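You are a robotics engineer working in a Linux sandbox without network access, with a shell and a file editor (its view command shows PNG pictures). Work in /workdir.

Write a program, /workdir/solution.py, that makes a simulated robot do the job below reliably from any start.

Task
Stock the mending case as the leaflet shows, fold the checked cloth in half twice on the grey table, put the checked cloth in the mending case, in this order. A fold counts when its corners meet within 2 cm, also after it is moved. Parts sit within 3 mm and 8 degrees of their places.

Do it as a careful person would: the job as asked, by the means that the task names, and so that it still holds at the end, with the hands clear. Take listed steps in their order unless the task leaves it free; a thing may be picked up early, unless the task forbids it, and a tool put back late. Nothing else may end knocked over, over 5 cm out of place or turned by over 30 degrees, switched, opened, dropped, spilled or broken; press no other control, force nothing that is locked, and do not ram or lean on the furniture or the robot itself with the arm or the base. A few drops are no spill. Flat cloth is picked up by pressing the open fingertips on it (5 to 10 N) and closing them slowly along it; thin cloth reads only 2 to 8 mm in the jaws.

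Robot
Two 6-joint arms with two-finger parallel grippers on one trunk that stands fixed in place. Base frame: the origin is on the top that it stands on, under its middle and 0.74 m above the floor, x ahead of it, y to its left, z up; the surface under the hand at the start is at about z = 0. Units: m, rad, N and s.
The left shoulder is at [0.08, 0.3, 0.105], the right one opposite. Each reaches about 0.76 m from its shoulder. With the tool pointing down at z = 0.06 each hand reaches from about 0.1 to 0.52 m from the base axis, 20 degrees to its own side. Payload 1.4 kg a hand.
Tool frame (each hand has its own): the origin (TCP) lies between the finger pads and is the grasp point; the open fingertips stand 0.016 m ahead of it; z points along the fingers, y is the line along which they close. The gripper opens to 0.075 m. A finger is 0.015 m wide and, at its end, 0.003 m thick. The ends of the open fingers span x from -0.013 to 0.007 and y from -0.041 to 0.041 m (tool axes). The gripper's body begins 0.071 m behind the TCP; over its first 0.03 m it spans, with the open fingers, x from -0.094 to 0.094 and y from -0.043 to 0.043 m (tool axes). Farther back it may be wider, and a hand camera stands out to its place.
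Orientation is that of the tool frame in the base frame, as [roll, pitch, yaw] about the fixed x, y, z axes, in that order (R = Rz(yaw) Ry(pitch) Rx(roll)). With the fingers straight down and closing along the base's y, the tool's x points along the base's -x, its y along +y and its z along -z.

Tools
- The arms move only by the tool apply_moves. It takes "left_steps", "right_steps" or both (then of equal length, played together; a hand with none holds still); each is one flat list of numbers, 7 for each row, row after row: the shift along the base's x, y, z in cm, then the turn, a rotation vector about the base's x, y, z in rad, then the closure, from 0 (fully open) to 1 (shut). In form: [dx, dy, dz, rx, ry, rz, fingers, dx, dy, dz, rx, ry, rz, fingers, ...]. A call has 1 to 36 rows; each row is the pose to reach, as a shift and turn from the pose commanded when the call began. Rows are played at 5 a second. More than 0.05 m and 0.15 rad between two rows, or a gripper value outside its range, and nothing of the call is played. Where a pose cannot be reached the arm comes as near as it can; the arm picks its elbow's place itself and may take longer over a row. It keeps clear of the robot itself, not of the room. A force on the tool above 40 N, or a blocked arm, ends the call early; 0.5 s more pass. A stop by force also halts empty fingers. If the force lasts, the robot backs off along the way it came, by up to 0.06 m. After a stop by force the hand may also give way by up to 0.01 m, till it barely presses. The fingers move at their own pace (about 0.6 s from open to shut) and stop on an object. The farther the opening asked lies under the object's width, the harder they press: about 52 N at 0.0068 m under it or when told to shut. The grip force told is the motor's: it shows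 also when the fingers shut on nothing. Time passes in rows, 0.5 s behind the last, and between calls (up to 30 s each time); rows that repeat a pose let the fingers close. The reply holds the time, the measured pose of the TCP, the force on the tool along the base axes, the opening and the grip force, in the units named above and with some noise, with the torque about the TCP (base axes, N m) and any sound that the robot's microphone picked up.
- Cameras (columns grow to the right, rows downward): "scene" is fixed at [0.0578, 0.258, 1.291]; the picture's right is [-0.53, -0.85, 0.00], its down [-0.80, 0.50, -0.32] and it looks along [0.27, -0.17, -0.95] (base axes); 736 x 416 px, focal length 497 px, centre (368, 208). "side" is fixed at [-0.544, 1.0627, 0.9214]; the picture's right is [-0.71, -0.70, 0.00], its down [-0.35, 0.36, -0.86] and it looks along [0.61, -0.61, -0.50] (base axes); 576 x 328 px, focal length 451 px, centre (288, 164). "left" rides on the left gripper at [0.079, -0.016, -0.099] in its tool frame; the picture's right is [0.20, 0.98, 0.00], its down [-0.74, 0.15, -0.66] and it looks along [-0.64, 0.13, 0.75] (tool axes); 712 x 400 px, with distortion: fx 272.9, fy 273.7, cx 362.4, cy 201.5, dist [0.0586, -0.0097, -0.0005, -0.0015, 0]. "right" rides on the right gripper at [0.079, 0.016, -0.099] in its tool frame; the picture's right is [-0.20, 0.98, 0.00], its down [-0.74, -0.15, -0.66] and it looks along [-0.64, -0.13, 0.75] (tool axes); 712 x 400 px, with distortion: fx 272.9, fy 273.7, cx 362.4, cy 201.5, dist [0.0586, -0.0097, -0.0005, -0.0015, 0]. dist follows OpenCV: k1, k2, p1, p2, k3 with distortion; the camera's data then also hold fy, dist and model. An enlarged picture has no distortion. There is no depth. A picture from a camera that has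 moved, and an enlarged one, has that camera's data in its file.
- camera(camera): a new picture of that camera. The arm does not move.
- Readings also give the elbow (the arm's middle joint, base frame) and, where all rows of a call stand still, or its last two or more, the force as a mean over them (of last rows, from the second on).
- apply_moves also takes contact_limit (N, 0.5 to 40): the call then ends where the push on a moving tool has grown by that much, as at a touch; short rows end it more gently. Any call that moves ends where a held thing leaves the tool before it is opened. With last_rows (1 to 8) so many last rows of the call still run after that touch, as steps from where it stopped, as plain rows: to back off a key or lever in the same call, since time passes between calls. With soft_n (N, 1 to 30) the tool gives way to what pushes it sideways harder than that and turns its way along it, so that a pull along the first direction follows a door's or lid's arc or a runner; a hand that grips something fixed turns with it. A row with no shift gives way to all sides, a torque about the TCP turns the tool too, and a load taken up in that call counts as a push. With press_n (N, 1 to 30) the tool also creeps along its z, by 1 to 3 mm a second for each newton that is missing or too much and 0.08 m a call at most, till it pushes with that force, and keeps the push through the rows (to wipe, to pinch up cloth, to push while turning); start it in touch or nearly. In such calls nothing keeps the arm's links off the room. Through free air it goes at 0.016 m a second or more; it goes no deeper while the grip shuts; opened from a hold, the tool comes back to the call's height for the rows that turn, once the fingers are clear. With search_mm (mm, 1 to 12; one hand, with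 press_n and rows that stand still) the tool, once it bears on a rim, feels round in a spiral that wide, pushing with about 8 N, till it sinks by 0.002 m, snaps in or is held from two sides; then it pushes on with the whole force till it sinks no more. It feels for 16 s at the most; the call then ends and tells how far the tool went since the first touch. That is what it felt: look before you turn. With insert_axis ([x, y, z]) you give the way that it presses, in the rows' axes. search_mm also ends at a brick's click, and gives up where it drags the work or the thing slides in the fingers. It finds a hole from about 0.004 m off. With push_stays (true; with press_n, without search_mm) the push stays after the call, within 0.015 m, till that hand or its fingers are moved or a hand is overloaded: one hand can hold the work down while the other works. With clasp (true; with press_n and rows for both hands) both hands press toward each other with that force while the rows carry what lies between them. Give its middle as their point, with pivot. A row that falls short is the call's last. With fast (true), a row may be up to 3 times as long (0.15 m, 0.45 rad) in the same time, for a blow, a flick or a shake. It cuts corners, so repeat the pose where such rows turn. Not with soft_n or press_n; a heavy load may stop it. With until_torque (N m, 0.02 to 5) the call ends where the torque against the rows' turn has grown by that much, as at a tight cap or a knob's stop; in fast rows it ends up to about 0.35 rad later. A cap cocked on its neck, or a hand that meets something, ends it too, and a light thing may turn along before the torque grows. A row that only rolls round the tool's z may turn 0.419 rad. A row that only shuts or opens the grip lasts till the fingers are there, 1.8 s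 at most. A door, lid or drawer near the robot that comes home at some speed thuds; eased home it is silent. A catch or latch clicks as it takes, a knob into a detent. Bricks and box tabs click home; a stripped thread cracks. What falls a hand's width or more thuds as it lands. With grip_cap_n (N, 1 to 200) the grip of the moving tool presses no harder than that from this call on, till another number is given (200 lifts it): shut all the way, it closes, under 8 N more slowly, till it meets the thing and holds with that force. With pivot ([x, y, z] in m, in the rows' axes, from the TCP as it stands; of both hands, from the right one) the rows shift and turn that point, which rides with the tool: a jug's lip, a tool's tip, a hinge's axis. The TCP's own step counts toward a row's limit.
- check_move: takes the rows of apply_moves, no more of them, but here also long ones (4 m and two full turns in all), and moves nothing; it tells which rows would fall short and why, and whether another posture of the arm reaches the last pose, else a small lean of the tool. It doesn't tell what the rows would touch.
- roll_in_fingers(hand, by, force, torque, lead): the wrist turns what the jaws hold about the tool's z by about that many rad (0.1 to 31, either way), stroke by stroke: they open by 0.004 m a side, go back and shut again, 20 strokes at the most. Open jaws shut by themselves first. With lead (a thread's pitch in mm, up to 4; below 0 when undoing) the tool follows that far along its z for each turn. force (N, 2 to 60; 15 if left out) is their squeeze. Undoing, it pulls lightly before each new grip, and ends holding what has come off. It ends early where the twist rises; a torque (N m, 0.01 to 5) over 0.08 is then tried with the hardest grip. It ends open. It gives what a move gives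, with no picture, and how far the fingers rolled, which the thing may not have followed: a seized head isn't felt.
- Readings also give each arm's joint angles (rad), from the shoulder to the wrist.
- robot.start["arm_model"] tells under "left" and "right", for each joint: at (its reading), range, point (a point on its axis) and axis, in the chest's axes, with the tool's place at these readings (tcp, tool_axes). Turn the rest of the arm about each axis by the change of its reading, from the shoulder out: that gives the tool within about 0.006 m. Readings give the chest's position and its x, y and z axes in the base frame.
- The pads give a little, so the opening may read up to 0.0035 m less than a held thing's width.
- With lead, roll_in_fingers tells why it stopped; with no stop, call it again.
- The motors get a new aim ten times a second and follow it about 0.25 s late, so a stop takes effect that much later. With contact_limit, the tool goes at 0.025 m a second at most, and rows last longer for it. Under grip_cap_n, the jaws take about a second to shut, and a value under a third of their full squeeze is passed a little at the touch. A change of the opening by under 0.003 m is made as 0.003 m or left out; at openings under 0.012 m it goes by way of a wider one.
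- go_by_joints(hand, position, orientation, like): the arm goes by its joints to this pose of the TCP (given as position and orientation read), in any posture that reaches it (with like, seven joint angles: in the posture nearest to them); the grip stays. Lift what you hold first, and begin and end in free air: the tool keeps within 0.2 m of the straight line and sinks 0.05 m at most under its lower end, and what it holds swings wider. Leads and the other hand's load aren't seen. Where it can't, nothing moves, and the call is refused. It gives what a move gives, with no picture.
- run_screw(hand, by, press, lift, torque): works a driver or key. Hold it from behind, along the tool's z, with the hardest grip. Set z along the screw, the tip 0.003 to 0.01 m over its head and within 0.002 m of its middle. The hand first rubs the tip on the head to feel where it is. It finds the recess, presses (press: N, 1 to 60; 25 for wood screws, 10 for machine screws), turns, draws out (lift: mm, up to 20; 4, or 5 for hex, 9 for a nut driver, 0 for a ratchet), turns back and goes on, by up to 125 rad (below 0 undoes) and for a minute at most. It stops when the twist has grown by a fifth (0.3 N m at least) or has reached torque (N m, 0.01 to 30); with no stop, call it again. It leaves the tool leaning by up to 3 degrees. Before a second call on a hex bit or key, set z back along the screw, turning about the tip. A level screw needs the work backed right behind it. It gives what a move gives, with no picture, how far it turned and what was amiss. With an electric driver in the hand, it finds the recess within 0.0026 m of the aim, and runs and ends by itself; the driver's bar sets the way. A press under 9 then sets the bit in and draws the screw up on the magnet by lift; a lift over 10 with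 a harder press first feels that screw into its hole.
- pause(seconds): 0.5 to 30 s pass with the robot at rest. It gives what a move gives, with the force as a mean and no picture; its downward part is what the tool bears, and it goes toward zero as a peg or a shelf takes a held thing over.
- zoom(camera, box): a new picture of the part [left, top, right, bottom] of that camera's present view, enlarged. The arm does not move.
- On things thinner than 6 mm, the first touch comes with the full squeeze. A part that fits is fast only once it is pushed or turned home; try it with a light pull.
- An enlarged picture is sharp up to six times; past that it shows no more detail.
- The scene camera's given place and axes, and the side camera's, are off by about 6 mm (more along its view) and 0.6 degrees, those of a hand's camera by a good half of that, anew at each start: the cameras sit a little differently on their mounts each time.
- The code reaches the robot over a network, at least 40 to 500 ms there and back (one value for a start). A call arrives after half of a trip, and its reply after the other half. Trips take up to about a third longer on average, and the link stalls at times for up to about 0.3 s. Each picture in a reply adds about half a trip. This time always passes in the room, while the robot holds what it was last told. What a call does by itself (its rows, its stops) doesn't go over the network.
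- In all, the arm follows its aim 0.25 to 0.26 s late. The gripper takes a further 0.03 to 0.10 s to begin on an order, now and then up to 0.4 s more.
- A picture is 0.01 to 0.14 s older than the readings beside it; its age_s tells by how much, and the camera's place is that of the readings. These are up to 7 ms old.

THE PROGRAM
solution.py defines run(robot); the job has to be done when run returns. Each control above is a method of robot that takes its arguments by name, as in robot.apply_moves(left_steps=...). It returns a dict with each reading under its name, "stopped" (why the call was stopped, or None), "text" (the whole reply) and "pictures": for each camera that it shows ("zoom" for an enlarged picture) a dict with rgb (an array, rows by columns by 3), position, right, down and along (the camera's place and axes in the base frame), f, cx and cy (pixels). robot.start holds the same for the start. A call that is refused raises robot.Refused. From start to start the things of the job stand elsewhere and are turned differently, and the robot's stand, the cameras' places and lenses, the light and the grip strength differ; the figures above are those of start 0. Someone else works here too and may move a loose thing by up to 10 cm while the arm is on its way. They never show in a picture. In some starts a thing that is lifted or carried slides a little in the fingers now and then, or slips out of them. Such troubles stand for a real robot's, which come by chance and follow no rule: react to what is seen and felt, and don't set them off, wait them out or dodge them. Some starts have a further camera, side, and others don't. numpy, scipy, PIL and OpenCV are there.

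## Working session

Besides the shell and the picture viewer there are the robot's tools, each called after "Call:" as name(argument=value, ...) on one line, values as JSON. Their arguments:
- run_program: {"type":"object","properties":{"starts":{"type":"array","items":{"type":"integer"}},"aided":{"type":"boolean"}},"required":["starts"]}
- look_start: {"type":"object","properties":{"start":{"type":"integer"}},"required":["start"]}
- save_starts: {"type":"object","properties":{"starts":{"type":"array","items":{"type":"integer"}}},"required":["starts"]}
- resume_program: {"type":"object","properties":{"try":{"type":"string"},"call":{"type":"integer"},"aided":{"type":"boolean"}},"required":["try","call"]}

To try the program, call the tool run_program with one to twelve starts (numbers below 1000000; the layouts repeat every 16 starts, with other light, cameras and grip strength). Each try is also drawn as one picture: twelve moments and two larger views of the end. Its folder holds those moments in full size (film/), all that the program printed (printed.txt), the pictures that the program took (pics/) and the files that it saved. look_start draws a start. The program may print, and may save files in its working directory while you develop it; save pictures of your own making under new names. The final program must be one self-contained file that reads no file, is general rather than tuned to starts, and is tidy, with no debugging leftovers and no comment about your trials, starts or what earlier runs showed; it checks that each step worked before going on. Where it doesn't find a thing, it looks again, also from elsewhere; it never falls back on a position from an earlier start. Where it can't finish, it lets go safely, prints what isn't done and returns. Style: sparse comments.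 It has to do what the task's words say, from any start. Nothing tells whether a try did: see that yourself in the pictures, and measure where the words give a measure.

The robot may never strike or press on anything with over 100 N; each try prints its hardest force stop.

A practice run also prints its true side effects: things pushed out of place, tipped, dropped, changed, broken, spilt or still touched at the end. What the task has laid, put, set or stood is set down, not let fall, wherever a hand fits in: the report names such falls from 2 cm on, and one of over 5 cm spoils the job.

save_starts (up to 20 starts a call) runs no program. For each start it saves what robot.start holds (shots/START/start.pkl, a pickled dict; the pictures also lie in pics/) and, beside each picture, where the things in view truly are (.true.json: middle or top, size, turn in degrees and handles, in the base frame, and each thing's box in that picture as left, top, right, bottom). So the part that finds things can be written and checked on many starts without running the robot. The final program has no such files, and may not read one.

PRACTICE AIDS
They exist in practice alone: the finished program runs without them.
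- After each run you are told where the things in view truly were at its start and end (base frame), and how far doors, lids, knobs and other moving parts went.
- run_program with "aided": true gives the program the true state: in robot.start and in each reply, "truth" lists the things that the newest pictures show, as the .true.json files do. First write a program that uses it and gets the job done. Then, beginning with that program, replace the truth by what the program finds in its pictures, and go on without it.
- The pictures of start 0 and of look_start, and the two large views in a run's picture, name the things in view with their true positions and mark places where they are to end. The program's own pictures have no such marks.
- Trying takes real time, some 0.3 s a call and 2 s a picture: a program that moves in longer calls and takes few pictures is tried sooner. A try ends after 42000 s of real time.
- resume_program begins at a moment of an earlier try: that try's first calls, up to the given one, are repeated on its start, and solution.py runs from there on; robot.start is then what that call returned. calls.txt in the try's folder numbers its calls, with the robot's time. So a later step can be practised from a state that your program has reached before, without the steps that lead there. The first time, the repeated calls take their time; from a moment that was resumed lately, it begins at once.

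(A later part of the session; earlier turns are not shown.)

```bash
cd /workdir && ./ls2 "12[3-6]" v; ./ls2 "105_start(173|109|141|93)" v | sed 's/.*she/she/'
```

```text
123/173 shu[3:-4,6,-1 2:1,11,-11 1:4,2,-12]M15 g5.4 lif[3:-3,7,-2 2:2,14,-12 1:5,6,-13]M18 way[3:-3,7,-2 2:3,14,-12 1:5,5,-13]M18 way[3:-2,7,-1 2:6,18,-10 1:8,10,-11]M21 way[3:-2,6,-1 2:8,12,7 1:12,11,2]M16 way[3:0,7,-2 2:9,20,-11 1:12,17,-12]M24 way[3:-1,7,-2 2:8,20,-11 1:12,16,-12]M24 way[3:-1,7,-2 2:8,20,-11 1:12,16,-12]M24 lai[3:-1,7,-2 2:8,20,-11 1:12,16,-12]M24 g5.4 she[3:-1,7,-1 2:8,20,-11 1:12,16,-12]M24
124/109 shu[3:4,8,-2 2:8,2,-6 1:7,-6,-6]M14 g4.0 lif[3:5,6,-3 2:11,-1,-5 1:10,-8,-5]M15 way[3:5,4,-3 2:11,-2,-5 1:9,-10,-5]M14 way[3:5,5,-1 2:11,-2,-2 1:10,-9,-2]M14 way[3:7,6,-3 2:13,0,-7 1:14,-3,-8]M16 way[3:7,6,-3 2:13,0,-7 1:14,-3,-8]M16 way[3:6,5,-3 2:13,-2,-7 1:14,-5,-8]M16 way[3:6,5,-3 2:13,-2,-7 1:14,-5,-8]M16 lai[3:6,5,-3 2:13,-2,-7 1:14,-5,-8]M16 g4.0 she[3:6,6,-3 2:13,-1,-7 1:13,-4,-8]M15
125/141 shu[3:-5,2,-3 2:-1,4,-9 1:6,0,-10]M13 g12.1 lif[3:-5,2,-3 2:-1,4,-9 1:6,0,-10]M13 way[3:-5,2,-3 2:0,4,-9 1:6,-1,-10]M13 way[3:-4,2,-3 2:-1,3,-8 1:6,-1,-9]M12 way[3:-4,3,-3 2:0,5,-11 1:6,3,-12]M13 way[3:-4,3,-3 2:0,4,-10 1:6,2,-11]M12 way[3:-4,3,-3 2:0,5,-10 1:6,2,-11]M12 way[3:-4,3,-3 2:0,5,-10 1:6,2,-11]M12 lai[3:-4,3,-3 2:0,5,-10 1:6,2,-11]M12 g12.0 she[3:-4,3,-3 2:0,4,-10 1:6,2,-11]M12
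126/93 shu[3:1,-3,-5 2:1,8,-17 1:2,0,-18]M18 g3.2 lif[3:0,-3,-7 2:-3,10,-18 1:-1,2,-19]M20 way[3:0,-3,-7 2:-1,11,-18 1:0,3,-19]M21 way[3:0,-3,-6 2:-1,12,-18 1:-1,5,-19]M21 way[3:2,1,-8 2:-1,14,-9 1:0,14,-11]M17 way[3:3,-3,-4 2:1,13,-16 1:2,12,-18]M21 way[3:4,-3,-5 2:2,13,-17 1:2,12,-19]M22 way[3:4,-3,-5 2:2,13,-17 1:2,12,-19]M22 lai[3:4,-3,-5 2:2,13,-17 1:2,12,-19]M22 g3.2 she[3:4,-2,-4 2:2,13,-16 1:2,13,-18]M22
she[3:4,9,-2 2:8,2,-6 1:7,-5,-6]M14 shu[3:4,11,-3 2:9,5,-6 1:8,-2,-6]M13 CRASH Stopped('stopped in row 6 (right hand): the held thing left the tool; the commanded pose is now the measured one') [('run', 2176), ('stow', 2057), ('pinch_fold', 2048), ('carry', 1194), ('play',
she[3:-3,4,-3 2:1,5,-9 1:8,1,-10]M13 shu[3:-3,6,-4 2:1,8,-10 1:8,3,-11]M13 CRASH Stopped('stopped in row 5 (right hand): the held thing left the tool; the commanded pose is now the measured one') [('run', 2176), ('stow', 2057), ('pinch_fold', 2048), ('carry', 1194), ('play',
she[3:-4,6,-2 2:2,10,-11 1:5,2,-12]M15 CRASH Trouble('the fingers did not catch the folded cloth') [('run', 2176), ('stow', 2061)]
she[3:1,-4,-5 2:1,7,-16 1:3,-1,-17]M17 CRASH Trouble('the fingers did not catch the folded cloth') [('run', 2176), ('stow', 2061)]
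```

```bash
cd /workdir && cat wv.py | head -30; python3 wv.py "12[3-6]*" 4 480 "cam=='right'"
```

```text
"""wv.py RUNGLOB cols width expr [crop]: montage of views with true cloth corners; expr over who, cam, k, n"""
from devlib import *
ims=[]
for d in sorted(glob.glob(f'/workdir/runs/{sys.argv[1]}'),key=lambda d:int(d.split('start')[1])):
    cnt={}; tcase=truecase(int(d.split('start')[1]))
    for m in runviews(d.split('/')[-1]):
        who=[w for w in m['who'] if not w.startswith('<')][-1]; cam=m['camera']; k=cnt[who]=cnt.get(who,-1)+1; n=m['n']
        if eval(sys.argv[4]):
            im=cv2.imread(m['file']); h,w=im.shape[:2]
            for c in m['truth']:
                if 'own_corners' in c and m['case'] is not None:
                    for uv,col in zip(load(m).project(apply(m['case']@inverse(tcase),c['own_corners'])),((0,0,255),(0,255,0),(0,255,255),(255,0,255))): dots(im,uv,col,3)
            if sys.argv[5:] and cam!='scene': im=im[:int(h*.7),int(w*.15):int(w*.85)].copy()
            cv2.putText(im,f"{d.split('start')[1]} {n} {who}",(3,20),0,.7,(0,255,255),2); ims.append(im)
mont(ims,'v/a.png',int(sys.argv[2]),int(sys.argv[3])); print(len(ims))
pictures 6 views 5
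pictures 6 views 5
pictures 6 views 5
pictures 6 views 5
16
```

View /workdir/v/a.png

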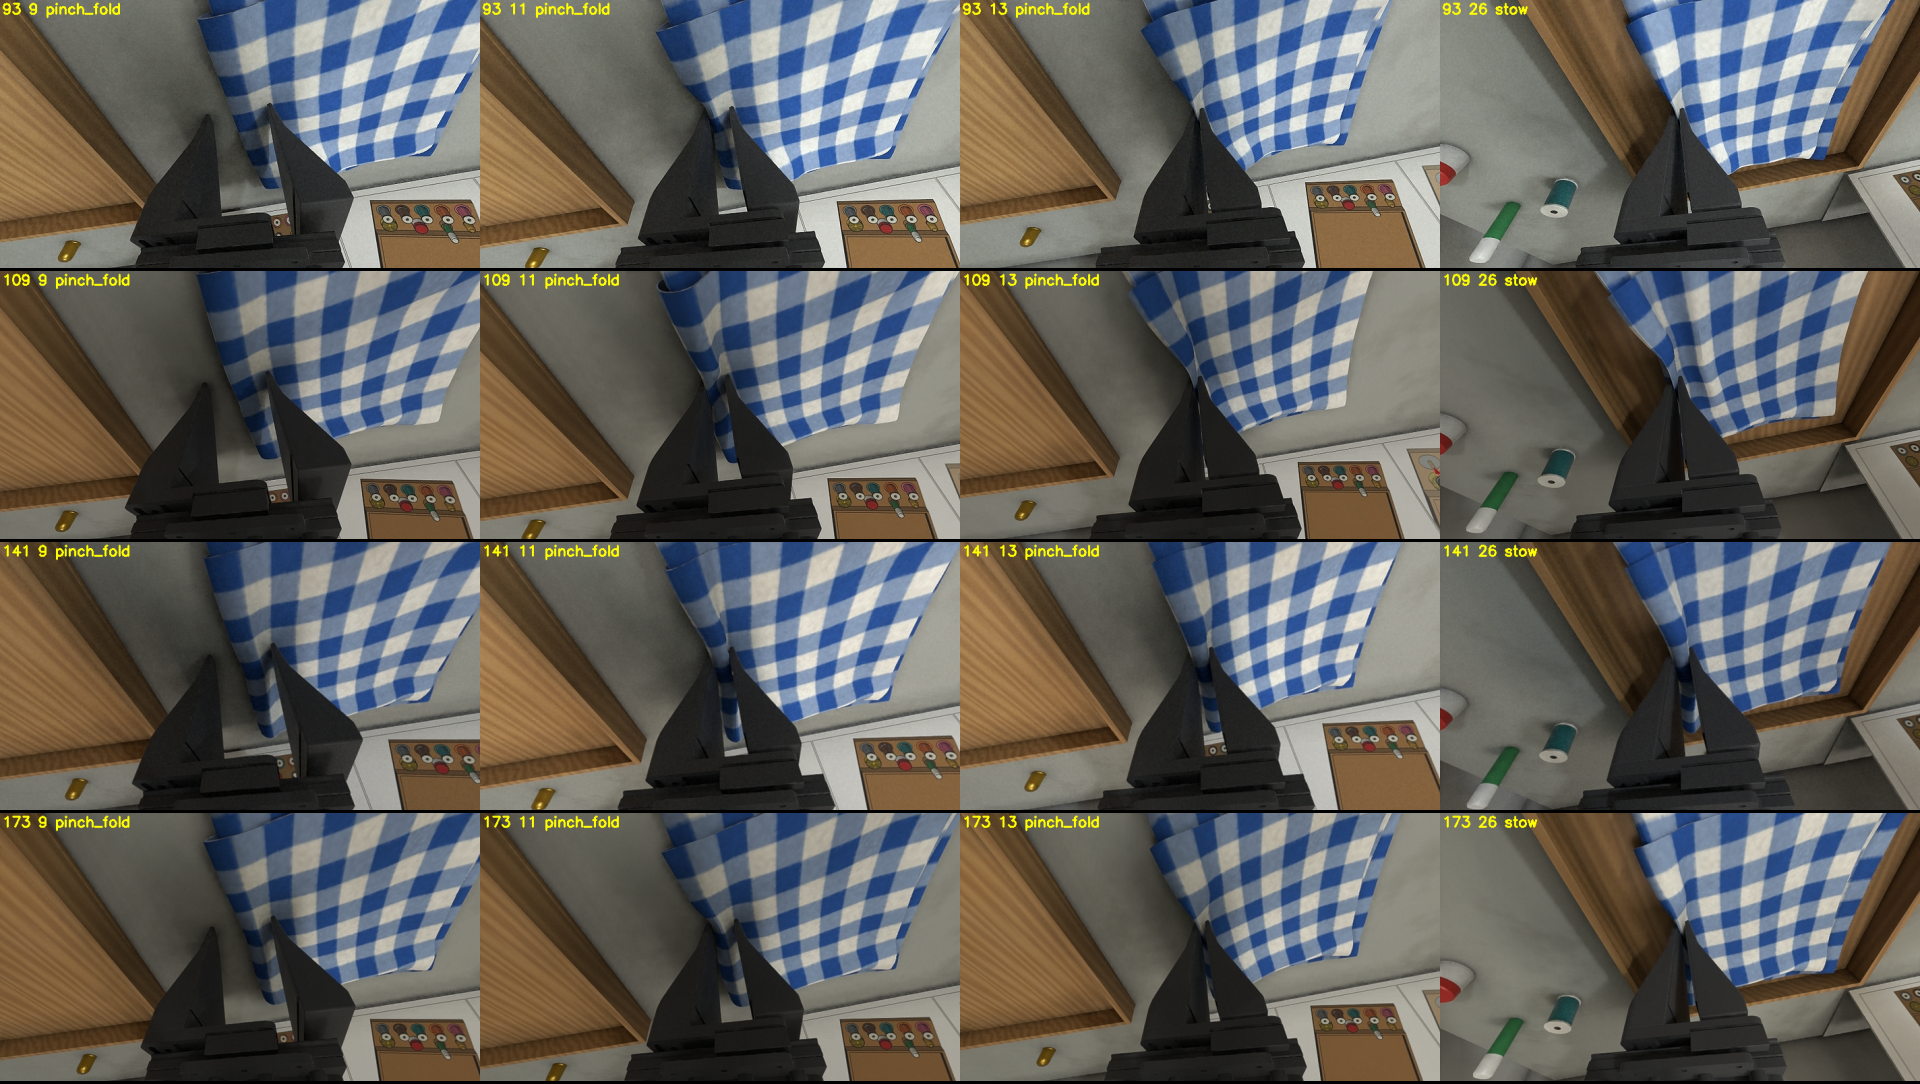

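```bash
cd /workdir; python3 mkvar.py "{173:dict(cap=12,tries=((.042,.003),)),109:dict(cap=12,tries=((.042,.003),)),141:dict(cap=12,tries=((.042,.003),)),93:dict(cap=12,tries=((.042,.003),))}"; python3 rb.py "105_start173,105_start93,105_start109,105_start141" slid x/var.py x/c17.py
```

```text
105_start109:slid:180 105_start141:slid:194 105_start173:slid:192 105_start93:slid:194 2169 lines
```

Call:
resume_program(try="105_start173", call=192, aided=true)

```text
start 173: the program ran to its end; ended at 418 s after 31 calls; force stops 0; side effects: none; picture: runs/127_start173/film.png
truly, at the start (base frame, m): cotton spool middle [0.056, -0.473, 0.017], turned -27.0 degrees; cotton spool middle [0.288, -0.62, 0.017], turned 107.0 degrees; cotton spool middle [0.468, -0.498, 0.017], turned 150.0 degrees; cotton spool middle [0.14, -0.47, 0.017], turned 128.0 degrees; cotton spool middle [0.198, -0.545, 0.017], turned -156.0 degrees; pin pot middle [0.396, -0.567, 0.013], turned 113.0 degrees; thimble middle [0.585, -0.343, 0.011], turned 150.0 degrees; needle tube middle [0.487, -0.581, 0.031], turned -117.0 degrees; tape measure middle [0.256, -0.475, 0.008], turned 70.0 degrees; checked cloth middle [0.334, 0.066, 0.001], its own corners [[0.168, 0.244, 0.002], [0.159, -0.089, 0.001], [0.491, -0.105, 0.001], [0.5, 0.229, 0.001]], 100% lying open; grey table top [0.298, -0.07, 0.0], turned -90.0 degrees; mending case top [0.391, -0.292, 0.005], turned -90.0 degrees; mending kit leaflet middle [0.613, 0.055, 0.143], turned -87.0 degrees; mending case middle [0.348, -0.292, 0.017], turned -90.0 degrees
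truly, at the end (base frame, m): cotton spool middle [0.056, -0.473, 0.017], turned -27.0 degrees; cotton spool middle [0.288, -0.62, 0.017], turned 107.0 degrees; cotton spool middle [0.468, -0.498, 0.017], turned 150.0 degrees; cotton spool middle [0.14, -0.47, 0.017], turned 128.0 degrees; cotton spool middle [0.198, -0.545, 0.017], turned -156.0 degrees; pin pot middle [0.396, -0.567, 0.013], turned 113.0 degrees; thimble middle [0.585, -0.343, 0.011], turned 150.0 degrees; needle tube middle [0.487, -0.581, 0.031], turned -117.0 degrees; tape measure middle [0.256, -0.475, 0.008], turned 70.0 degrees; checked cloth middle [0.393, -0.294, 0.009], its own corners [[0.313, -0.227, 0.019], [0.321, -0.211, 0.006], [0.317, -0.21, 0.007], [0.311, -0.219, 0.018]], 27% lying open; grey table top [0.298, -0.07, 0.0], turned -90.0 degrees; mending case top [0.391, -0.292, 0.005], turned -90.0 degrees; mending kit leaflet middle [0.613, 0.055, 0.143], turned -87.0 degrees; mending case middle [0.348, -0.292, 0.017], turned -90.0 degrees
```

Call:
resume_program(try="105_start109", call=180, aided=true)

```text
start 109: the program ran to its end; ended at 308 s after 31 calls; force stops 0; side effects: none; picture: runs/128_start109/film.png
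truly, at the start (base frame, m): cotton spool middle [0.056, -0.473, 0.017], turned -27.0 degrees; cotton spool middle [0.288, -0.62, 0.017], turned 107.0 degrees; cotton spool middle [0.468, -0.498, 0.017], turned 150.0 degrees; cotton spool middle [0.14, -0.47, 0.017], turned 128.0 degrees; cotton spool middle [0.198, -0.545, 0.017], turned -156.0 degrees; pin pot middle [0.396, -0.567, 0.013], turned 113.0 degrees; thimble middle [0.585, -0.343, 0.011], turned 150.0 degrees; needle tube middle [0.487, -0.581, 0.031], turned -117.0 degrees; tape measure middle [0.256, -0.475, 0.008], turned 70.0 degrees; checked cloth middle [0.334, 0.066, 0.001], its own corners [[0.168, 0.244, 0.002], [0.159, -0.089, 0.001], [0.491, -0.105, 0.001], [0.5, 0.229, 0.001]], 100% lying open; grey table top [0.298, -0.07, 0.0], turned -90.0 degrees; mending case top [0.391, -0.292, 0.005], turned -90.0 degrees; mending kit leaflet middle [0.613, 0.055, 0.143], turned -87.0 degrees
truly, at the end (base frame, m): cotton spool middle [0.056, -0.473, 0.017], turned -27.0 degrees; cotton spool middle [0.288, -0.62, 0.017], turned 107.0 degrees; cotton spool middle [0.468, -0.498, 0.017], turned 150.0 degrees; cotton spool middle [0.14, -0.47, 0.017], turned 128.0 degrees; cotton spool middle [0.198, -0.545, 0.017], turned -156.0 degrees; pin pot middle [0.396, -0.567, 0.013], turned 113.0 degrees; thimble middle [0.585, -0.343, 0.011], turned 150.0 degrees; needle tube middle [0.487, -0.581, 0.031], turned -117.0 degrees; tape measure middle [0.256, -0.475, 0.008], turned 70.0 degrees; checked cloth middle [0.392, -0.282, 0.009], its own corners [[0.295, -0.22, 0.012], [0.32, -0.203, 0.006], [0.32, -0.198, 0.007], [0.316, -0.191, 0.012]], 28% lying open; grey table top [0.298, -0.07, 0.0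], turned -90.0 degrees; mending case top [0.391, -0.292, 0.005], turned -90.0 degrees
```

Call:
resume_program(try="105_start93", call=194, aided=true)

```text
start 93: the program ran to its end; ended at 337 s after 31 calls; force stops 0; side effects: none; picture: runs/129_start93/film.png
truly, at the start (base frame, m): cotton spool middle [0.056, -0.473, 0.017], turned -27.0 degrees; cotton spool middle [0.288, -0.62, 0.017], turned 107.0 degrees; cotton spool middle [0.468, -0.498, 0.017], turned 150.0 degrees; cotton spool middle [0.14, -0.47, 0.017], turned 128.0 degrees; cotton spool middle [0.198, -0.545, 0.017], turned -156.0 degrees; pin pot middle [0.396, -0.567, 0.013], turned 113.0 degrees; thimble middle [0.585, -0.343, 0.011], turned 150.0 degrees; needle tube middle [0.487, -0.581, 0.031], turned -117.0 degrees; tape measure middle [0.256, -0.475, 0.008], turned 70.0 degrees; checked cloth middle [0.334, 0.066, 0.001], its own corners [[0.168, 0.244, 0.002], [0.159, -0.089, 0.001], [0.491, -0.105, 0.001], [0.5, 0.229, 0.001]], 100% lying open; grey table top [0.298, -0.07, 0.0], turned -90.0 degrees; mending case top [0.391, -0.292, 0.005], turned -90.0 degrees; mending kit leaflet middle [0.613, 0.055, 0.143], turned -87.0 degrees
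truly, at the end (base frame, m): cotton spool middle [0.288, -0.62, 0.017], turned 107.0 degrees; cotton spool middle [0.468, -0.498, 0.017], turned 150.0 degrees; cotton spool middle [0.14, -0.47, 0.017], turned 128.0 degrees; cotton spool middle [0.198, -0.545, 0.017], turned -156.0 degrees; pin pot middle [0.396, -0.567, 0.013], turned 113.0 degrees; thimble middle [0.585, -0.343, 0.011], turned 150.0 degrees; needle tube middle [0.487, -0.581, 0.031], turned -117.0 degrees; tape measure middle [0.256, -0.475, 0.008], turned 70.0 degrees; checked cloth middle [0.396, -0.294, 0.009], its own corners [[0.328, -0.22, 0.023], [0.33, -0.208, 0.006], [0.329, -0.206, 0.007], [0.331, -0.222, 0.019]], 27% lying open; grey table top [0.298, -0.07, 0.0], turned -90.0 degrees; mending case top [0.391, -0.292, 0.005], turned -90.0 degrees
```

```bash
cd /workdir && ./ls2 "12[7-9]" v; grep -h "grip_cap\| tip" runs/12[3-9]*/log.txt | cut -c1-150; python3 wv.py "12[7-9]*" 4 480 "cam=='right'"
```

```text
127/173 shu[3:-4,6,-1 2:1,10,-11 1:4,2,-12]M14 g4.3 lif[3:-3,6,-1 2:1,13,-12 1:4,5,-13]M17 way[3:-3,6,-1 2:1,13,-12 1:4,5,-13]M17 way[3:-3,6,-1 2:2,13,-9 1:5,5,-10]M15 way[3:-2,6,0 2:4,15,-5 1:8,15,-10]M19 way[3:-2,6,-2 2:4,16,-12 1:8,15,-13]M21 way[3:-1,7,-2 2:5,16,-12 1:9,15,-13]M21 way[3:-1,7,-2 2:5,16,-12 1:9,15,-13]M21 lai[3:-1,7,-2 2:5,16,-12 1:9,15,-13]M21 g4.3 she[3:-2,8,-1 2:4,17,-12 1:8,16,-13]M22
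128/109 shu[3:4,9,-2 2:8,2,-5 1:8,-5,-5]M14 g10.3 lif[3:6,12,-2 2:10,6,-5 1:9,-2,-5]M14 way[3:14,19,-1 2:17,12,-3 1:15,5,-3]M23 way[3:20,26,3 2:23,18,-1 1:21,11,-1]M32 way[3:22,18,25 2:25,14,16 1:25,11,8]M37 way[3:21,30,0 2:25,23,-5 1:24,18,-6]M36 way[3:21,29,0 2:25,23,-5 1:25,17,-6]M35 way[3:21,29,0 2:25,23,-5 1:25,17,-6]M35 lai[3:21,29,0 2:25,23,-5 1:25,17,-6]M35 g10.5 she[3:21,29,0 2:25,22,-5 1:25,17,-6]M35
129/93 shu[3:1,-3,-5 2:1,8,-17 1:2,0,-18]M18 g3.8 lif[3:2,-3,-3 2:0,11,-15 1:2,3,-16]M18 way[3:1,-3,-3 2:2,10,-15 1:2,2,-16]M18 way[3:1,-3,-3 2:0,12,-15 1:1,4,-16]M19 way[3:1,-2,-5 2:-2,12,-7 1:0,12,-11]M16 way[3:3,-3,-4 2:1,14,-16 1:2,11,-17]M21 way[3:3,-2,-4 2:1,14,-16 1:2,11,-17]M21 way[3:3,-2,-4 2:1,14,-16 1:2,11,-17]M21 lai[3:3,-2,-4 2:1,14,-16 1:2,11,-17]M21 g3.8 she[3:3,-2,-4 2:1,14,-16 1:2,12,-17]M21
9 381s  tip [ 8.5 -1.5 -1.1]
10 386s     move r 17 {'grip_cap_n': 8} [399.4 -73.6  15.1] F [0.5, -2.6, 20.3] gap 0.0184 6.6
9 281s  tip [ 7.3 -1.2 -1.9]
10 285s     move r 17 {'grip_cap_n': 8} [399.3 -68.   14.5] F [-1.1, -2.8, 18.2] gap 0.0145 8.2
9 329s  tip [ 8.5 -1.  -1.2]
10 334s     move r 17 {'grip_cap_n': 12} [410.  -94.6  15.3] F [-1.2, -4.3, 18.3] gap 0.013 12.5
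9 307s  tip [ 9.  -0.7 -1.5]
10 311s     move r 17 {'grip_cap_n': 8} [413.4 -54.4  15. ] F [0.2, -3.8, 18.5] gap 0.0172 7.1
9 381s  tip [13.  -1.5 -1.1]
10 386s     move r 17 {'grip_cap_n': 12} [399.5 -63.1  15.3] F [-1.8, -2.3, 18.0] gap 0.0151 9.3
9 281s  tip [12.8 -1.3 -1.8]
10 285s     move r 17 {'grip_cap_n': 12} [398.3 -60.6  14.5] F [-1.7, -5.1, 18.2] gap 0.0208 7.5
9 307s  tip [13.7 -1.2 -1.5]
10 312s     move r 17 {'grip_cap_n': 12} [412.2 -41.6  15.3] F [-0.9, -3.0, 17.9] gap 0.009 13.8
pictures 6 views 5
pictures 6 views 5
pictures 6 views 5
12
```

View /workdir/v/a.png

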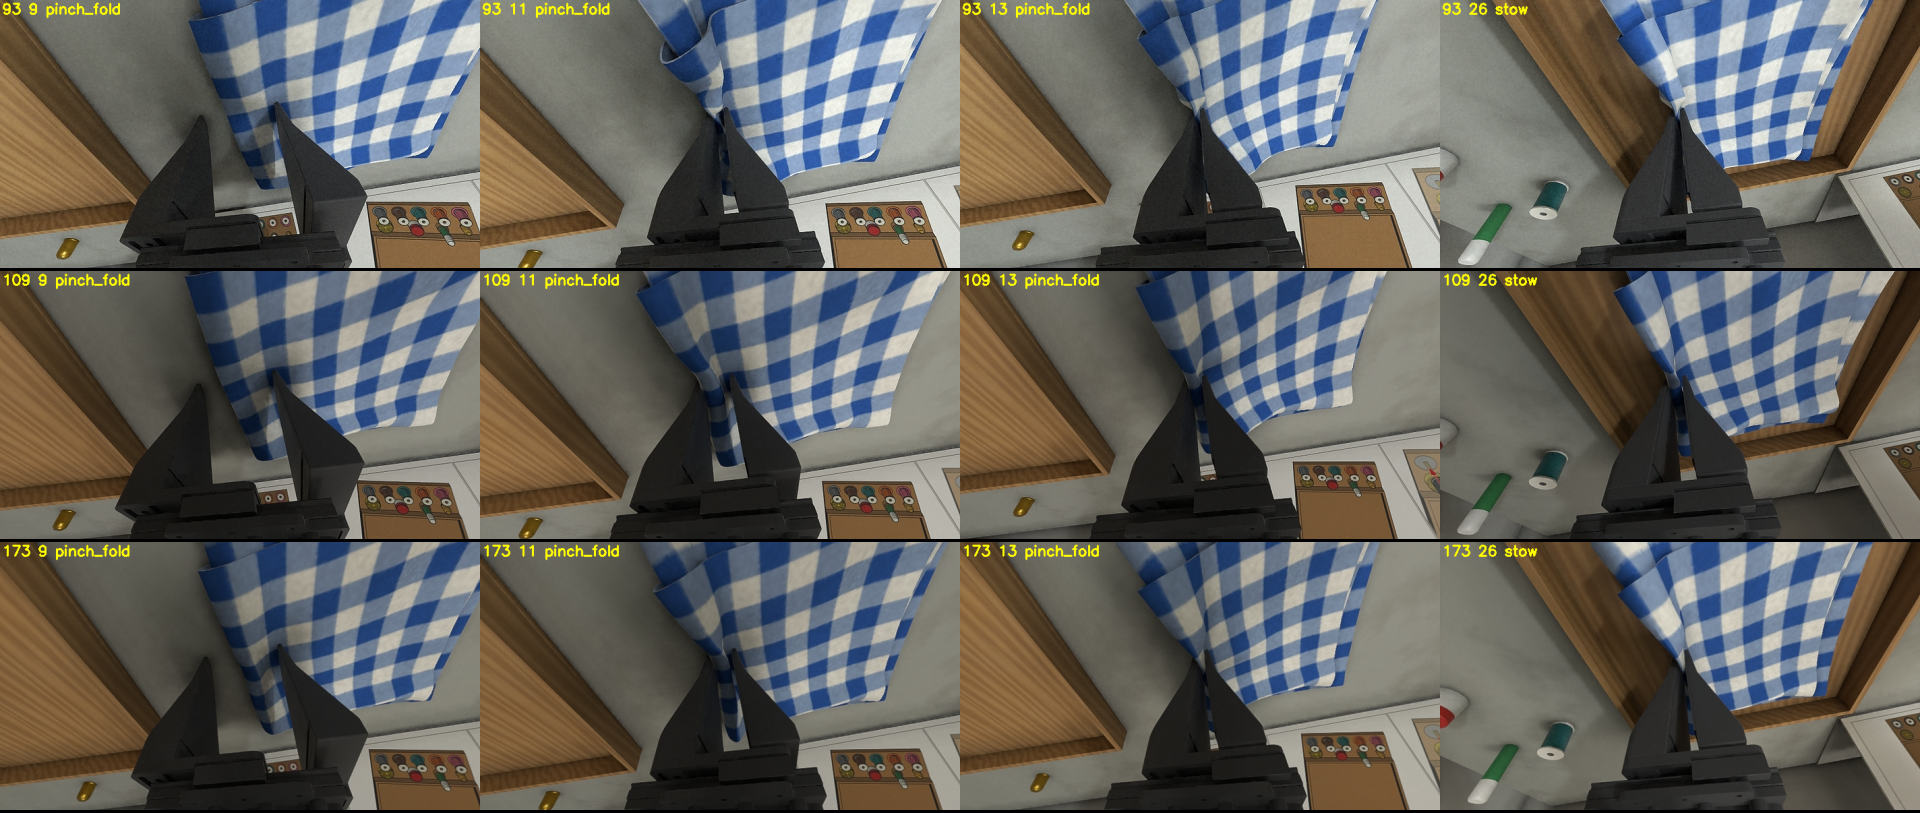

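```bash
cd /workdir; grep -n "def hand_down" -A22 src/1_geometry.py; cat > x/c20.py <<'E'

def apex_stow(self):
    rig, arm, tray = self.rig, self.rig.right, self.tray
    rig.left.stand_aside(grid(np.linspace(.1, .55, 8), np.linspace(-.4, .2, 12), [0]))
    edge, _, width = max(self.sheet.edges(), key=lambda each: each[0][:3, 0] @ tray[:3, 0])
    def apex(edge, width): return edge @ pose(-width / 2 * Y, rot(PI / 4 * Z))
    def tool(frame, inward, height, gap=.01, step=LAYER):
        turn = rot(-step / max(gap + .003, 8 * step) * Y)
        return frame @ at_tip([inward, 0, height] - gap / 2 * turn @ X, turn @ hand_down(-PI / 2, 0.))
    A = apex(edge, width); depth = T['adepth']; step = .003; opening = depth + .008
    arm.set_opening(opening)
    arm.travel(*arm.leaning([tool(A, depth, .05, opening, step)]))
    arm.settle(astride(arm, A, depth, .025, opening, step)); arm.look()
    arm.follow([arm.pressing(astride(arm, A, depth, height, opening, step), share * T['force']) for height, share in ((.014, 0), (.008, 0), (.004, .3), (.004, .7), (.004, 1), (.004, 1))])
    squeeze(rig, {arm: lambda gap: arm.pressing(astride(arm, A, depth + T['lead'] * min((opening - gap) / .01, 1), .004, gap, step), T['force'])}, opening, T['shut'], T['cap'])
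    arm.look(); dev_cloth('shut'); dev('GAP', arm.gap * 1000)
    with suppress(Stopped): rig.carry({arm: [shifted(arm.tool, height * Z) for height in (0, .035)]})
    dev('GAP', arm.gap * 1000); arm.look(); dev_cloth('lifted')
    B = apex(tray @ pose(-.087 * X), .174)
    if T['mode'] == 'hang':
        legs = [[tool(A, .03, .1), tool(A, .1, .18)], [tool(A, .17, .24), tool(A, .19, .3)], [tool(B, .19, .3), tool(B, .22, .25)], [tool(B, .16, .21), tool(B, .09, .16)], [tool(B, .03, .1), tool(B, .005, .04), tool(B, 0, .014)]]
    else:
        p = place(A); legs = []; mid = place(self.sheet.frame)
        for target in (apply(tray, [.11, -.02, 0]), apply(tray, [.03, 0, 0]), apply(tray, [-.04, -.04, 0]), place(B)):
            leg = []
            for s in np.linspace(p, target, 8)[1:]:
                d = unit(mid - s); mid = s + .15 * d
                F = pose(s, rot(heading(d) * Z)); leg.append(tool(F, depth - .015, .045))
            p = target; legs.append(leg)
        legs.append([tool(F, depth - .015, .014)])
    for leg in legs:
        rig.carry({arm: leg}); rig.look(tip(arm.tool) + grid([-.2, .2], [-.2, .2], [0])); dev_cloth('way')
    arm.look(); dev('GAP', arm.gap * 1000)
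    arm.follow([shifted(arm.goal, [0, 0, gap / 4]) for gap in (.012, .02, .03)], [.012, .02, .03])
    arm.withdraw(); self.sheet.frame = tray

def run(robot):
  try:
    f,rig=resume(robot); T.update(now=1,room=1,look=1,adepth=.045,cap=25,force=12,lead=.006); T.update(VAR.get(round(rig.scene.focal,2),{}))
    apex_stow(f); f.survey()
  except Exception as e: dev('CRASH',repr(e),[(x.name,x.lineno) for x in traceback.extract_tb(e.__traceback__)])
E
python3 mkvar.py "{173:dict(mode='hang'),109:dict(mode='hang'),141:dict(mode='drag'),93:dict(mode='drag')}"; python3 rb.py "105_start173,105_start93,105_start109,105_start141" slid x/var.py x/c20.py
```

```text
110:def hand_down(yaw, lean=0.):
111-    """Fingers down, camera looking along yaw; a positive lean points them ahead."""
112-    return rot(np.multiply.outer(yaw, Z)) @ rot(-np.multiply.outer(lean, Y)) @ DOWN
113-
114-
115-def tip(tools):
116-    return place(tools) + TIP * tools[..., :3, 2]
117-
118-
119-def at_tip(points, matrices):
120-    return backed(pose(points, matrices), TIP)
121-
122-
123-def swung(tool, turns):
124-    """The tool turned about its fingertips."""
125-    return at_tip(tip(tool), rot(turns) @ tool[:3, :3])
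126-
127-
128-def links(root, joints):
129-    """Frames of upper arm, forearm, wrist and tool for rows of joint angles."""
130-    def turn(i, axis):
131-        return rot(np.multiply.outer(joints[..., i], axis))
132-    upper = root @ pose(0 * Z, turn(0, Z)) @ pose([.02, 0, 0], turn(1, Y))
105_start109:slid:180 105_start141:slid:194 105_start173:slid:192 105_start93:slid:194 2204 lines
```

Call:
resume_program(try="105_start109", call=180, aided=true)

```text
start 109: the program ran to its end; ended at 320 s after 30 calls; force stops 0; side effects: none; picture: runs/130_start109/film.png
truly, at the start (base frame, m): cotton spool middle [0.056, -0.473, 0.017], turned -27.0 degrees; cotton spool middle [0.288, -0.62, 0.017], turned 107.0 degrees; cotton spool middle [0.468, -0.498, 0.017], turned 150.0 degrees; cotton spool middle [0.14, -0.47, 0.017], turned 128.0 degrees; cotton spool middle [0.198, -0.545, 0.017], turned -156.0 degrees; pin pot middle [0.396, -0.567, 0.013], turned 113.0 degrees; thimble middle [0.585, -0.343, 0.011], turned 150.0 degrees; needle tube middle [0.487, -0.581, 0.031], turned -117.0 degrees; tape measure middle [0.256, -0.475, 0.008], turned 70.0 degrees; checked cloth middle [0.334, 0.066, 0.001], its own corners [[0.168, 0.244, 0.002], [0.159, -0.089, 0.001], [0.491, -0.105, 0.001], [0.5, 0.229, 0.001]], 100% lying open; grey table top [0.298, -0.07, 0.0], turned -90.0 degrees; mending case top [0.391, -0.292, 0.005], turned -90.0 degrees; mending kit leaflet middle [0.613, 0.055, 0.143], turned -87.0 degrees
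truly, at the end (base frame, m): cotton spool middle [0.056, -0.473, 0.017], turned -27.0 degrees; cotton spool middle [0.288, -0.62, 0.017], turned 107.0 degrees; cotton spool middle [0.468, -0.498, 0.017], turned 150.0 degrees; cotton spool middle [0.14, -0.47, 0.017], turned 128.0 degrees; cotton spool middle [0.198, -0.545, 0.017], turned -156.0 degrees; pin pot middle [0.396, -0.567, 0.013], turned 113.0 degrees; thimble middle [0.585, -0.343, 0.011], turned 150.0 degrees; needle tube middle [0.487, -0.581, 0.031], turned -117.0 degrees; tape measure middle [0.256, -0.475, 0.008], turned 70.0 degrees; checked cloth middle [0.442, -0.343, 0.02], its own corners [[0.373, -0.279, 0.014], [0.397, -0.304, 0.006], [0.402, -0.299, 0.006], [0.383, -0.263, 0.012]], 16% lying open; grey table top [0.298, -0.07, 0.0], turned -90.0 degrees; mending case top [0.391, -0.292, 0.005], turned -90.0 degrees
```

Call:
resume_program(try="105_start141", call=194, aided=true)

```text
start 141: the program ran to its end; ended at 359 s after 29 calls; force stops 0; side effects: none; picture: runs/131_start141/film.png
truly, at the start (base frame, m): cotton spool middle [0.056, -0.473, 0.017], turned -27.0 degrees; cotton spool middle [0.288, -0.62, 0.017], turned 107.0 degrees; cotton spool middle [0.468, -0.498, 0.017], turned 150.0 degrees; cotton spool middle [0.14, -0.47, 0.017], turned 128.0 degrees; cotton spool middle [0.198, -0.545, 0.017], turned -156.0 degrees; pin pot middle [0.396, -0.567, 0.013], turned 113.0 degrees; thimble middle [0.585, -0.343, 0.011], turned 150.0 degrees; needle tube middle [0.487, -0.581, 0.031], turned -117.0 degrees; tape measure middle [0.256, -0.475, 0.008], turned 70.0 degrees; checked cloth middle [0.334, 0.066, 0.001], its own corners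 [[0.168, 0.244, 0.002], [0.159, -0.089, 0.001], [0.491, -0.105, 0.001], [0.5, 0.229, 0.001]], 100% lying open; grey table top [0.298, -0.07, 0.0], turned -90.0 degrees; mending case top [0.391, -0.292, 0.005], turned -90.0 degrees; mending kit leaflet middle [0.613, 0.055, 0.143], turned -87.0 degrees; mending case middle [0.348, -0.292, 0.017], turned -90.0 degrees
truly, at the end (base frame, m): cotton spool middle [0.056, -0.473, 0.017], turned -27.0 degrees; cotton spool middle [0.288, -0.62, 0.017], turned 107.0 degrees; cotton spool middle [0.468, -0.498, 0.017], turned 150.0 degrees; cotton spool middle [0.14, -0.47, 0.017], turned 128.0 degrees; cotton spool middle [0.198, -0.545, 0.017], turned -156.0 degrees; pin pot middle [0.396, -0.567, 0.013], turned 113.0 degrees; thimble middle [0.585, -0.343, 0.011], turned 150.0 degrees; needle tube middle [0.487, -0.581, 0.031], turned -117.0 degrees; tape measure middle [0.256, -0.475, 0.008], turned 70.0 degrees; checked cloth middle [0.425, -0.303, 0.01], its own corners [[0.347, -0.231, 0.016], [0.346, -0.229, 0.006], [0.343, -0.226, 0.008], [0.342, -0.226, 0.015]], 26% lying open; grey table top [0.298, -0.07, 0.0], turned -90.0 degrees; mending case top [0.391, -0.292, 0.005], turned -90.0 degrees
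```

```bash
cd /workdir && ./ls2 "13[01]" v; python3 wv.py "13[01]*" 5 384 "1"
```

```text
130/109 shu[3:4,9,-2 2:8,3,-5 1:8,-5,-5]M14 g3.5 g3.2 lif[3:4,9,-2 2:8,2,-5 1:7,-5,-5]M14 way[3:3,9,0 2:12,5,0 1:16,-1,0]M16 way[3:-1,13,-4 2:18,15,0 1:22,8,3]M24 way[3:5,15,-6 2:20,-1,-2 1:21,-3,1]M25 way[3:10,15,2 2:31,-23,-3 1:23,-28,-3]M45 way[3:10,16,-1 2:30,-21,-7 1:23,-25,-7]M43 g3.2 she[3:10,16,-2 2:29,-20,-8 1:24,-25,-8]M43
131/141 shu[3:-5,3,-2 2:-2,5,-9 1:5,1,-10]M12 g3.6 g3.6 lif[3:-5,3,-2 2:-2,5,-9 1:5,1,-10]M12 way[3:-2,6,-3 2:2,5,-10 1:5,-2,-11]M13 way[3:-2,6,-2 2:2,6,-9 1:4,-1,-10]M12 way[3:-3,5,2 2:-2,10,-4 1:1,8,-8]M11 way[3:-5,5,-2 2:-4,5,-9 1:-1,2,-11]M11 way[3:-5,5,-1 2:-4,6,-8 1:-1,2,-10]M10 g3.5 she[3:-5,5,-1 2:-4,5,-8 1:-1,2,-10]M10
pictures 11 views 10
pictures 11 views 10
20
```

View /workdir/v/a.png

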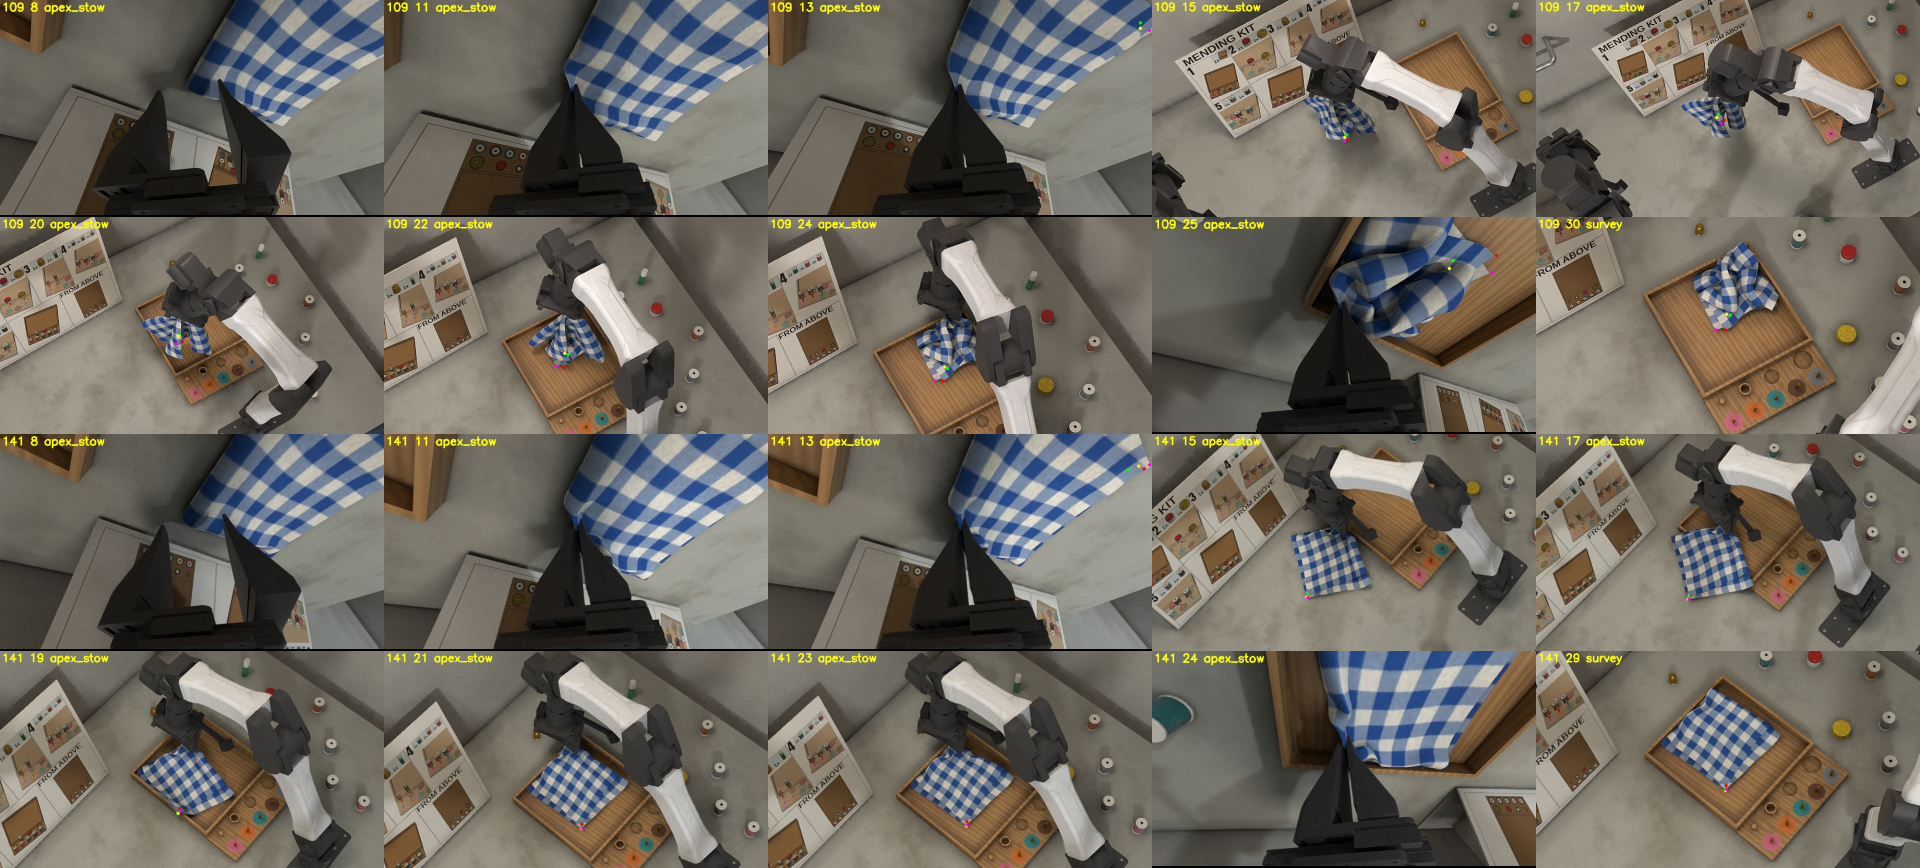

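```bash
cd /workdir; python3 mkvar.py "{173:dict(mode='drag'),109:dict(mode='drag'),141:dict(mode='drag'),93:dict(mode='drag')}"; python3 rb.py "105_start173,105_start93,105_start109,105_start141" slid x/var.py x/c20.py
```

```text
105_start109:slid:180 105_start141:slid:194 105_start173:slid:192 105_start93:slid:194 2204 lines
```

Call:
resume_program(try="105_start109", call=180, aided=true)

```text
start 109: the program ran to its end; ended at 309 s after 29 calls; force stops 0; side effects: none; picture: runs/132_start109/film.png
truly, at the start (base frame, m): cotton spool middle [0.056, -0.473, 0.017], turned -27.0 degrees; cotton spool middle [0.288, -0.62, 0.017], turned 107.0 degrees; cotton spool middle [0.468, -0.498, 0.017], turned 150.0 degrees; cotton spool middle [0.14, -0.47, 0.017], turned 128.0 degrees; cotton spool middle [0.198, -0.545, 0.017], turned -156.0 degrees; pin pot middle [0.396, -0.567, 0.013], turned 113.0 degrees; thimble middle [0.585, -0.343, 0.011], turned 150.0 degrees; needle tube middle [0.487, -0.581, 0.031], turned -117.0 degrees; tape measure middle [0.256, -0.475, 0.008], turned 70.0 degrees; checked cloth middle [0.334, 0.066, 0.001], its own corners [[0.168, 0.244, 0.002], [0.159, -0.089, 0.001], [0.491, -0.105, 0.001], [0.5, 0.229, 0.001]], 100% lying open; grey table top [0.298, -0.07, 0.0], turned -90.0 degrees; mending case top [0.391, -0.292, 0.005], turned -90.0 degrees; mending kit leaflet middle [0.613, 0.055, 0.143], turned -87.0 degrees
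truly, at the end (base frame, m): cotton spool middle [0.056, -0.473, 0.017], turned -27.0 degrees; cotton spool middle [0.288, -0.62, 0.017], turned 107.0 degrees; cotton spool middle [0.468, -0.498, 0.017], turned 150.0 degrees; cotton spool middle [0.14, -0.47, 0.017], turned 128.0 degrees; cotton spool middle [0.198, -0.545, 0.017], turned -156.0 degrees; pin pot middle [0.396, -0.567, 0.013], turned 113.0 degrees; thimble middle [0.585, -0.343, 0.011], turned 150.0 degrees; needle tube middle [0.487, -0.581, 0.031], turned -117.0 degrees; tape measure middle [0.256, -0.475, 0.008], turned 70.0 degrees; checked cloth middle [0.427, -0.292, 0.011], its own corners [[0.356, -0.203, 0.016], [0.361, -0.209, 0.006], [0.364, -0.204, 0.006], [0.362, -0.196, 0.012]], 26% lying open; grey table top [0.298, -0.07, 0.0], turned -90.0 degrees; mending case top [0.391, -0.292, 0.005], turned -90.0 degrees
```

Call:
resume_program(try="105_start173", call=192, aided=true)

```text
start 173: the program ran to its end; ended at 418 s after 29 calls; force stops 0; side effects: none; picture: runs/133_start173/film.png
truly, at the start (base frame, m): cotton spool middle [0.056, -0.473, 0.017], turned -27.0 degrees; cotton spool middle [0.288, -0.62, 0.017], turned 107.0 degrees; cotton spool middle [0.468, -0.498, 0.017], turned 150.0 degrees; cotton spool middle [0.14, -0.47, 0.017], turned 128.0 degrees; cotton spool middle [0.198, -0.545, 0.017], turned -156.0 degrees; pin pot middle [0.396, -0.567, 0.013], turned 113.0 degrees; thimble middle [0.585, -0.343, 0.011], turned 150.0 degrees; needle tube middle [0.487, -0.581, 0.031], turned -117.0 degrees; tape measure middle [0.256, -0.475, 0.008], turned 70.0 degrees; checked cloth middle [0.334, 0.066, 0.001], its own corners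 [[0.168, 0.244, 0.002], [0.159, -0.089, 0.001], [0.491, -0.105, 0.001], [0.5, 0.229, 0.001]], 100% lying open; grey table top [0.298, -0.07, 0.0], turned -90.0 degrees; mending case top [0.391, -0.292, 0.005], turned -90.0 degrees; mending kit leaflet middle [0.613, 0.055, 0.143], turned -87.0 degrees; mending case middle [0.348, -0.292, 0.017], turned -90.0 degrees
truly, at the end (base frame, m): cotton spool middle [0.056, -0.473, 0.017], turned -27.0 degrees; cotton spool middle [0.288, -0.62, 0.017], turned 107.0 degrees; cotton spool middle [0.468, -0.498, 0.017], turned 150.0 degrees; cotton spool middle [0.14, -0.47, 0.017], turned 128.0 degrees; cotton spool middle [0.198, -0.545, 0.017], turned -156.0 degrees; pin pot middle [0.396, -0.567, 0.013], turned 113.0 degrees; thimble middle [0.585, -0.343, 0.011], turned 150.0 degrees; needle tube middle [0.487, -0.581, 0.031], turned -117.0 degrees; tape measure middle [0.256, -0.475, 0.008], turned 70.0 degrees; checked cloth middle [0.417, -0.299, 0.009], its own corners [[0.341, -0.231, 0.018], [0.341, -0.22, 0.006], [0.34, -0.214, 0.007], [0.338, -0.223, 0.02]], 28% lying open; grey table top [0.298, -0.07, 0.0], turned -90.0 degrees; mending case top [0.391, -0.292, 0.005], turned -90.0 degrees
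```

Call:
resume_program(try="105_start93", call=194, aided=true)

```text
start 93: the program ran to its end; ended at 336 s after 29 calls; force stops 0; side effects: none; picture: runs/134_start93/film.png
truly, at the start (base frame, m): cotton spool middle [0.056, -0.473, 0.017], turned -27.0 degrees; cotton spool middle [0.288, -0.62, 0.017], turned 107.0 degrees; cotton spool middle [0.468, -0.498, 0.017], turned 150.0 degrees; cotton spool middle [0.14, -0.47, 0.017], turned 128.0 degrees; cotton spool middle [0.198, -0.545, 0.017], turned -156.0 degrees; pin pot middle [0.396, -0.567, 0.013], turned 113.0 degrees; thimble middle [0.585, -0.343, 0.011], turned 150.0 degrees; needle tube middle [0.487, -0.581, 0.031], turned -117.0 degrees; tape measure middle [0.256, -0.475, 0.008], turned 70.0 degrees; checked cloth middle [0.334, 0.066, 0.001], its own corners [[0.168, 0.244, 0.002], [0.159, -0.089, 0.001], [0.491, -0.105, 0.001], [0.5, 0.229, 0.001]], 100% lying open; grey table top [0.298, -0.07, 0.0], turned -90.0 degrees; mending case top [0.391, -0.292, 0.005], turned -90.0 degrees; mending kit leaflet middle [0.613, 0.055, 0.143], turned -87.0 degrees
truly, at the end (base frame, m): cotton spool middle [0.288, -0.62, 0.017], turned 107.0 degrees; cotton spool middle [0.468, -0.498, 0.017], turned 150.0 degrees; cotton spool middle [0.14, -0.47, 0.017], turned 128.0 degrees; cotton spool middle [0.198, -0.545, 0.017], turned -156.0 degrees; pin pot middle [0.396, -0.567, 0.013], turned 113.0 degrees; thimble middle [0.585, -0.343, 0.011], turned 150.0 degrees; needle tube middle [0.487, -0.581, 0.031], turned -117.0 degrees; tape measure middle [0.256, -0.475, 0.008], turned 70.0 degrees; checked cloth middle [0.442, -0.278, 0.014], its own corners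 [[0.388, -0.189, 0.023], [0.391, -0.188, 0.006], [0.392, -0.182, 0.007], [0.389, -0.192, 0.019]], 27% lying open; grey table top [0.298, -0.07, 0.0], turned -90.0 degrees; mending case top [0.391, -0.292, 0.005], turned -90.0 degrees
```

```bash
cd /workdir && ./ls2 "13[2-4]" v; python3 wv.py "13[2-4]*" 5 384 "k in (0,1,3,5) or who=='survey'"
```

```text
132/109 shu[3:5,9,-2 2:9,2,-5 1:8,-5,-5]M14 g3.7 g3.2 lif[3:5,9,-1 2:9,2,-5 1:8,-5,-5]M14 way[3:9,4,-1 2:9,-3,-5 1:4,-9,-5]M14 way[3:9,3,-2 2:7,-5,-5 1:2,-9,-5]M14 way[3:9,4,-10 2:8,-6,-17 1:4,-8,-17]M19 way[3:6,7,-5 2:8,-2,-12 1:4,-6,-12]M14 way[3:5,6,-5 2:7,-3,-11 1:4,-7,-11]M14 g3.2 she[3:6,7,-4 2:8,-1,-10 1:5,-6,-10]M14
133/173 shu[3:-4,7,-1 2:0,15,-12 1:3,7,-13]M19 g5.4 g5.0 lif[3:-4,6,0 2:0,14,-12 1:3,6,-13]M18 way[3:0,8,0 2:7,13,-12 1:6,4,-13]M19 way[3:2,8,0 2:9,13,-12 1:7,4,-13]M19 way[3:-1,5,6 2:4,24,-1 1:3,20,-6]M24 way[3:-3,8,2 2:-1,18,-11 1:0,11,-12]M21 way[3:-3,8,2 2:-1,17,-11 1:0,11,-12]M20 g4.7 she[3:-3,8,2 2:-1,17,-11 1:0,11,-12]M20
134/93 shu[3:1,-4,-3 2:0,7,-15 1:2,-1,-16]M16 g2.7 g2.7 lif[3:2,-3,-3 2:0,8,-15 1:3,0,-16]M17 way[3:-2,-3,-3 2:6,6,-15 1:2,-1,-16]M17 way[3:-1,-3,-3 2:7,5,-15 1:3,-1,-16]M17 way[3:1,-3,-1 2:6,-1,-16 1:3,-7,-16]M17 way[3:2,-3,-4 2:4,7,-15 1:3,2,-17]M17 way[3:1,-3,-4 2:4,7,-16 1:3,1,-17]M17 g2.5 she[3:1,-3,-4 2:4,7,-16 1:3,1,-17]M17
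pictures 11 views 10
pictures 11 views 10
pictures 11 views 10
15
```

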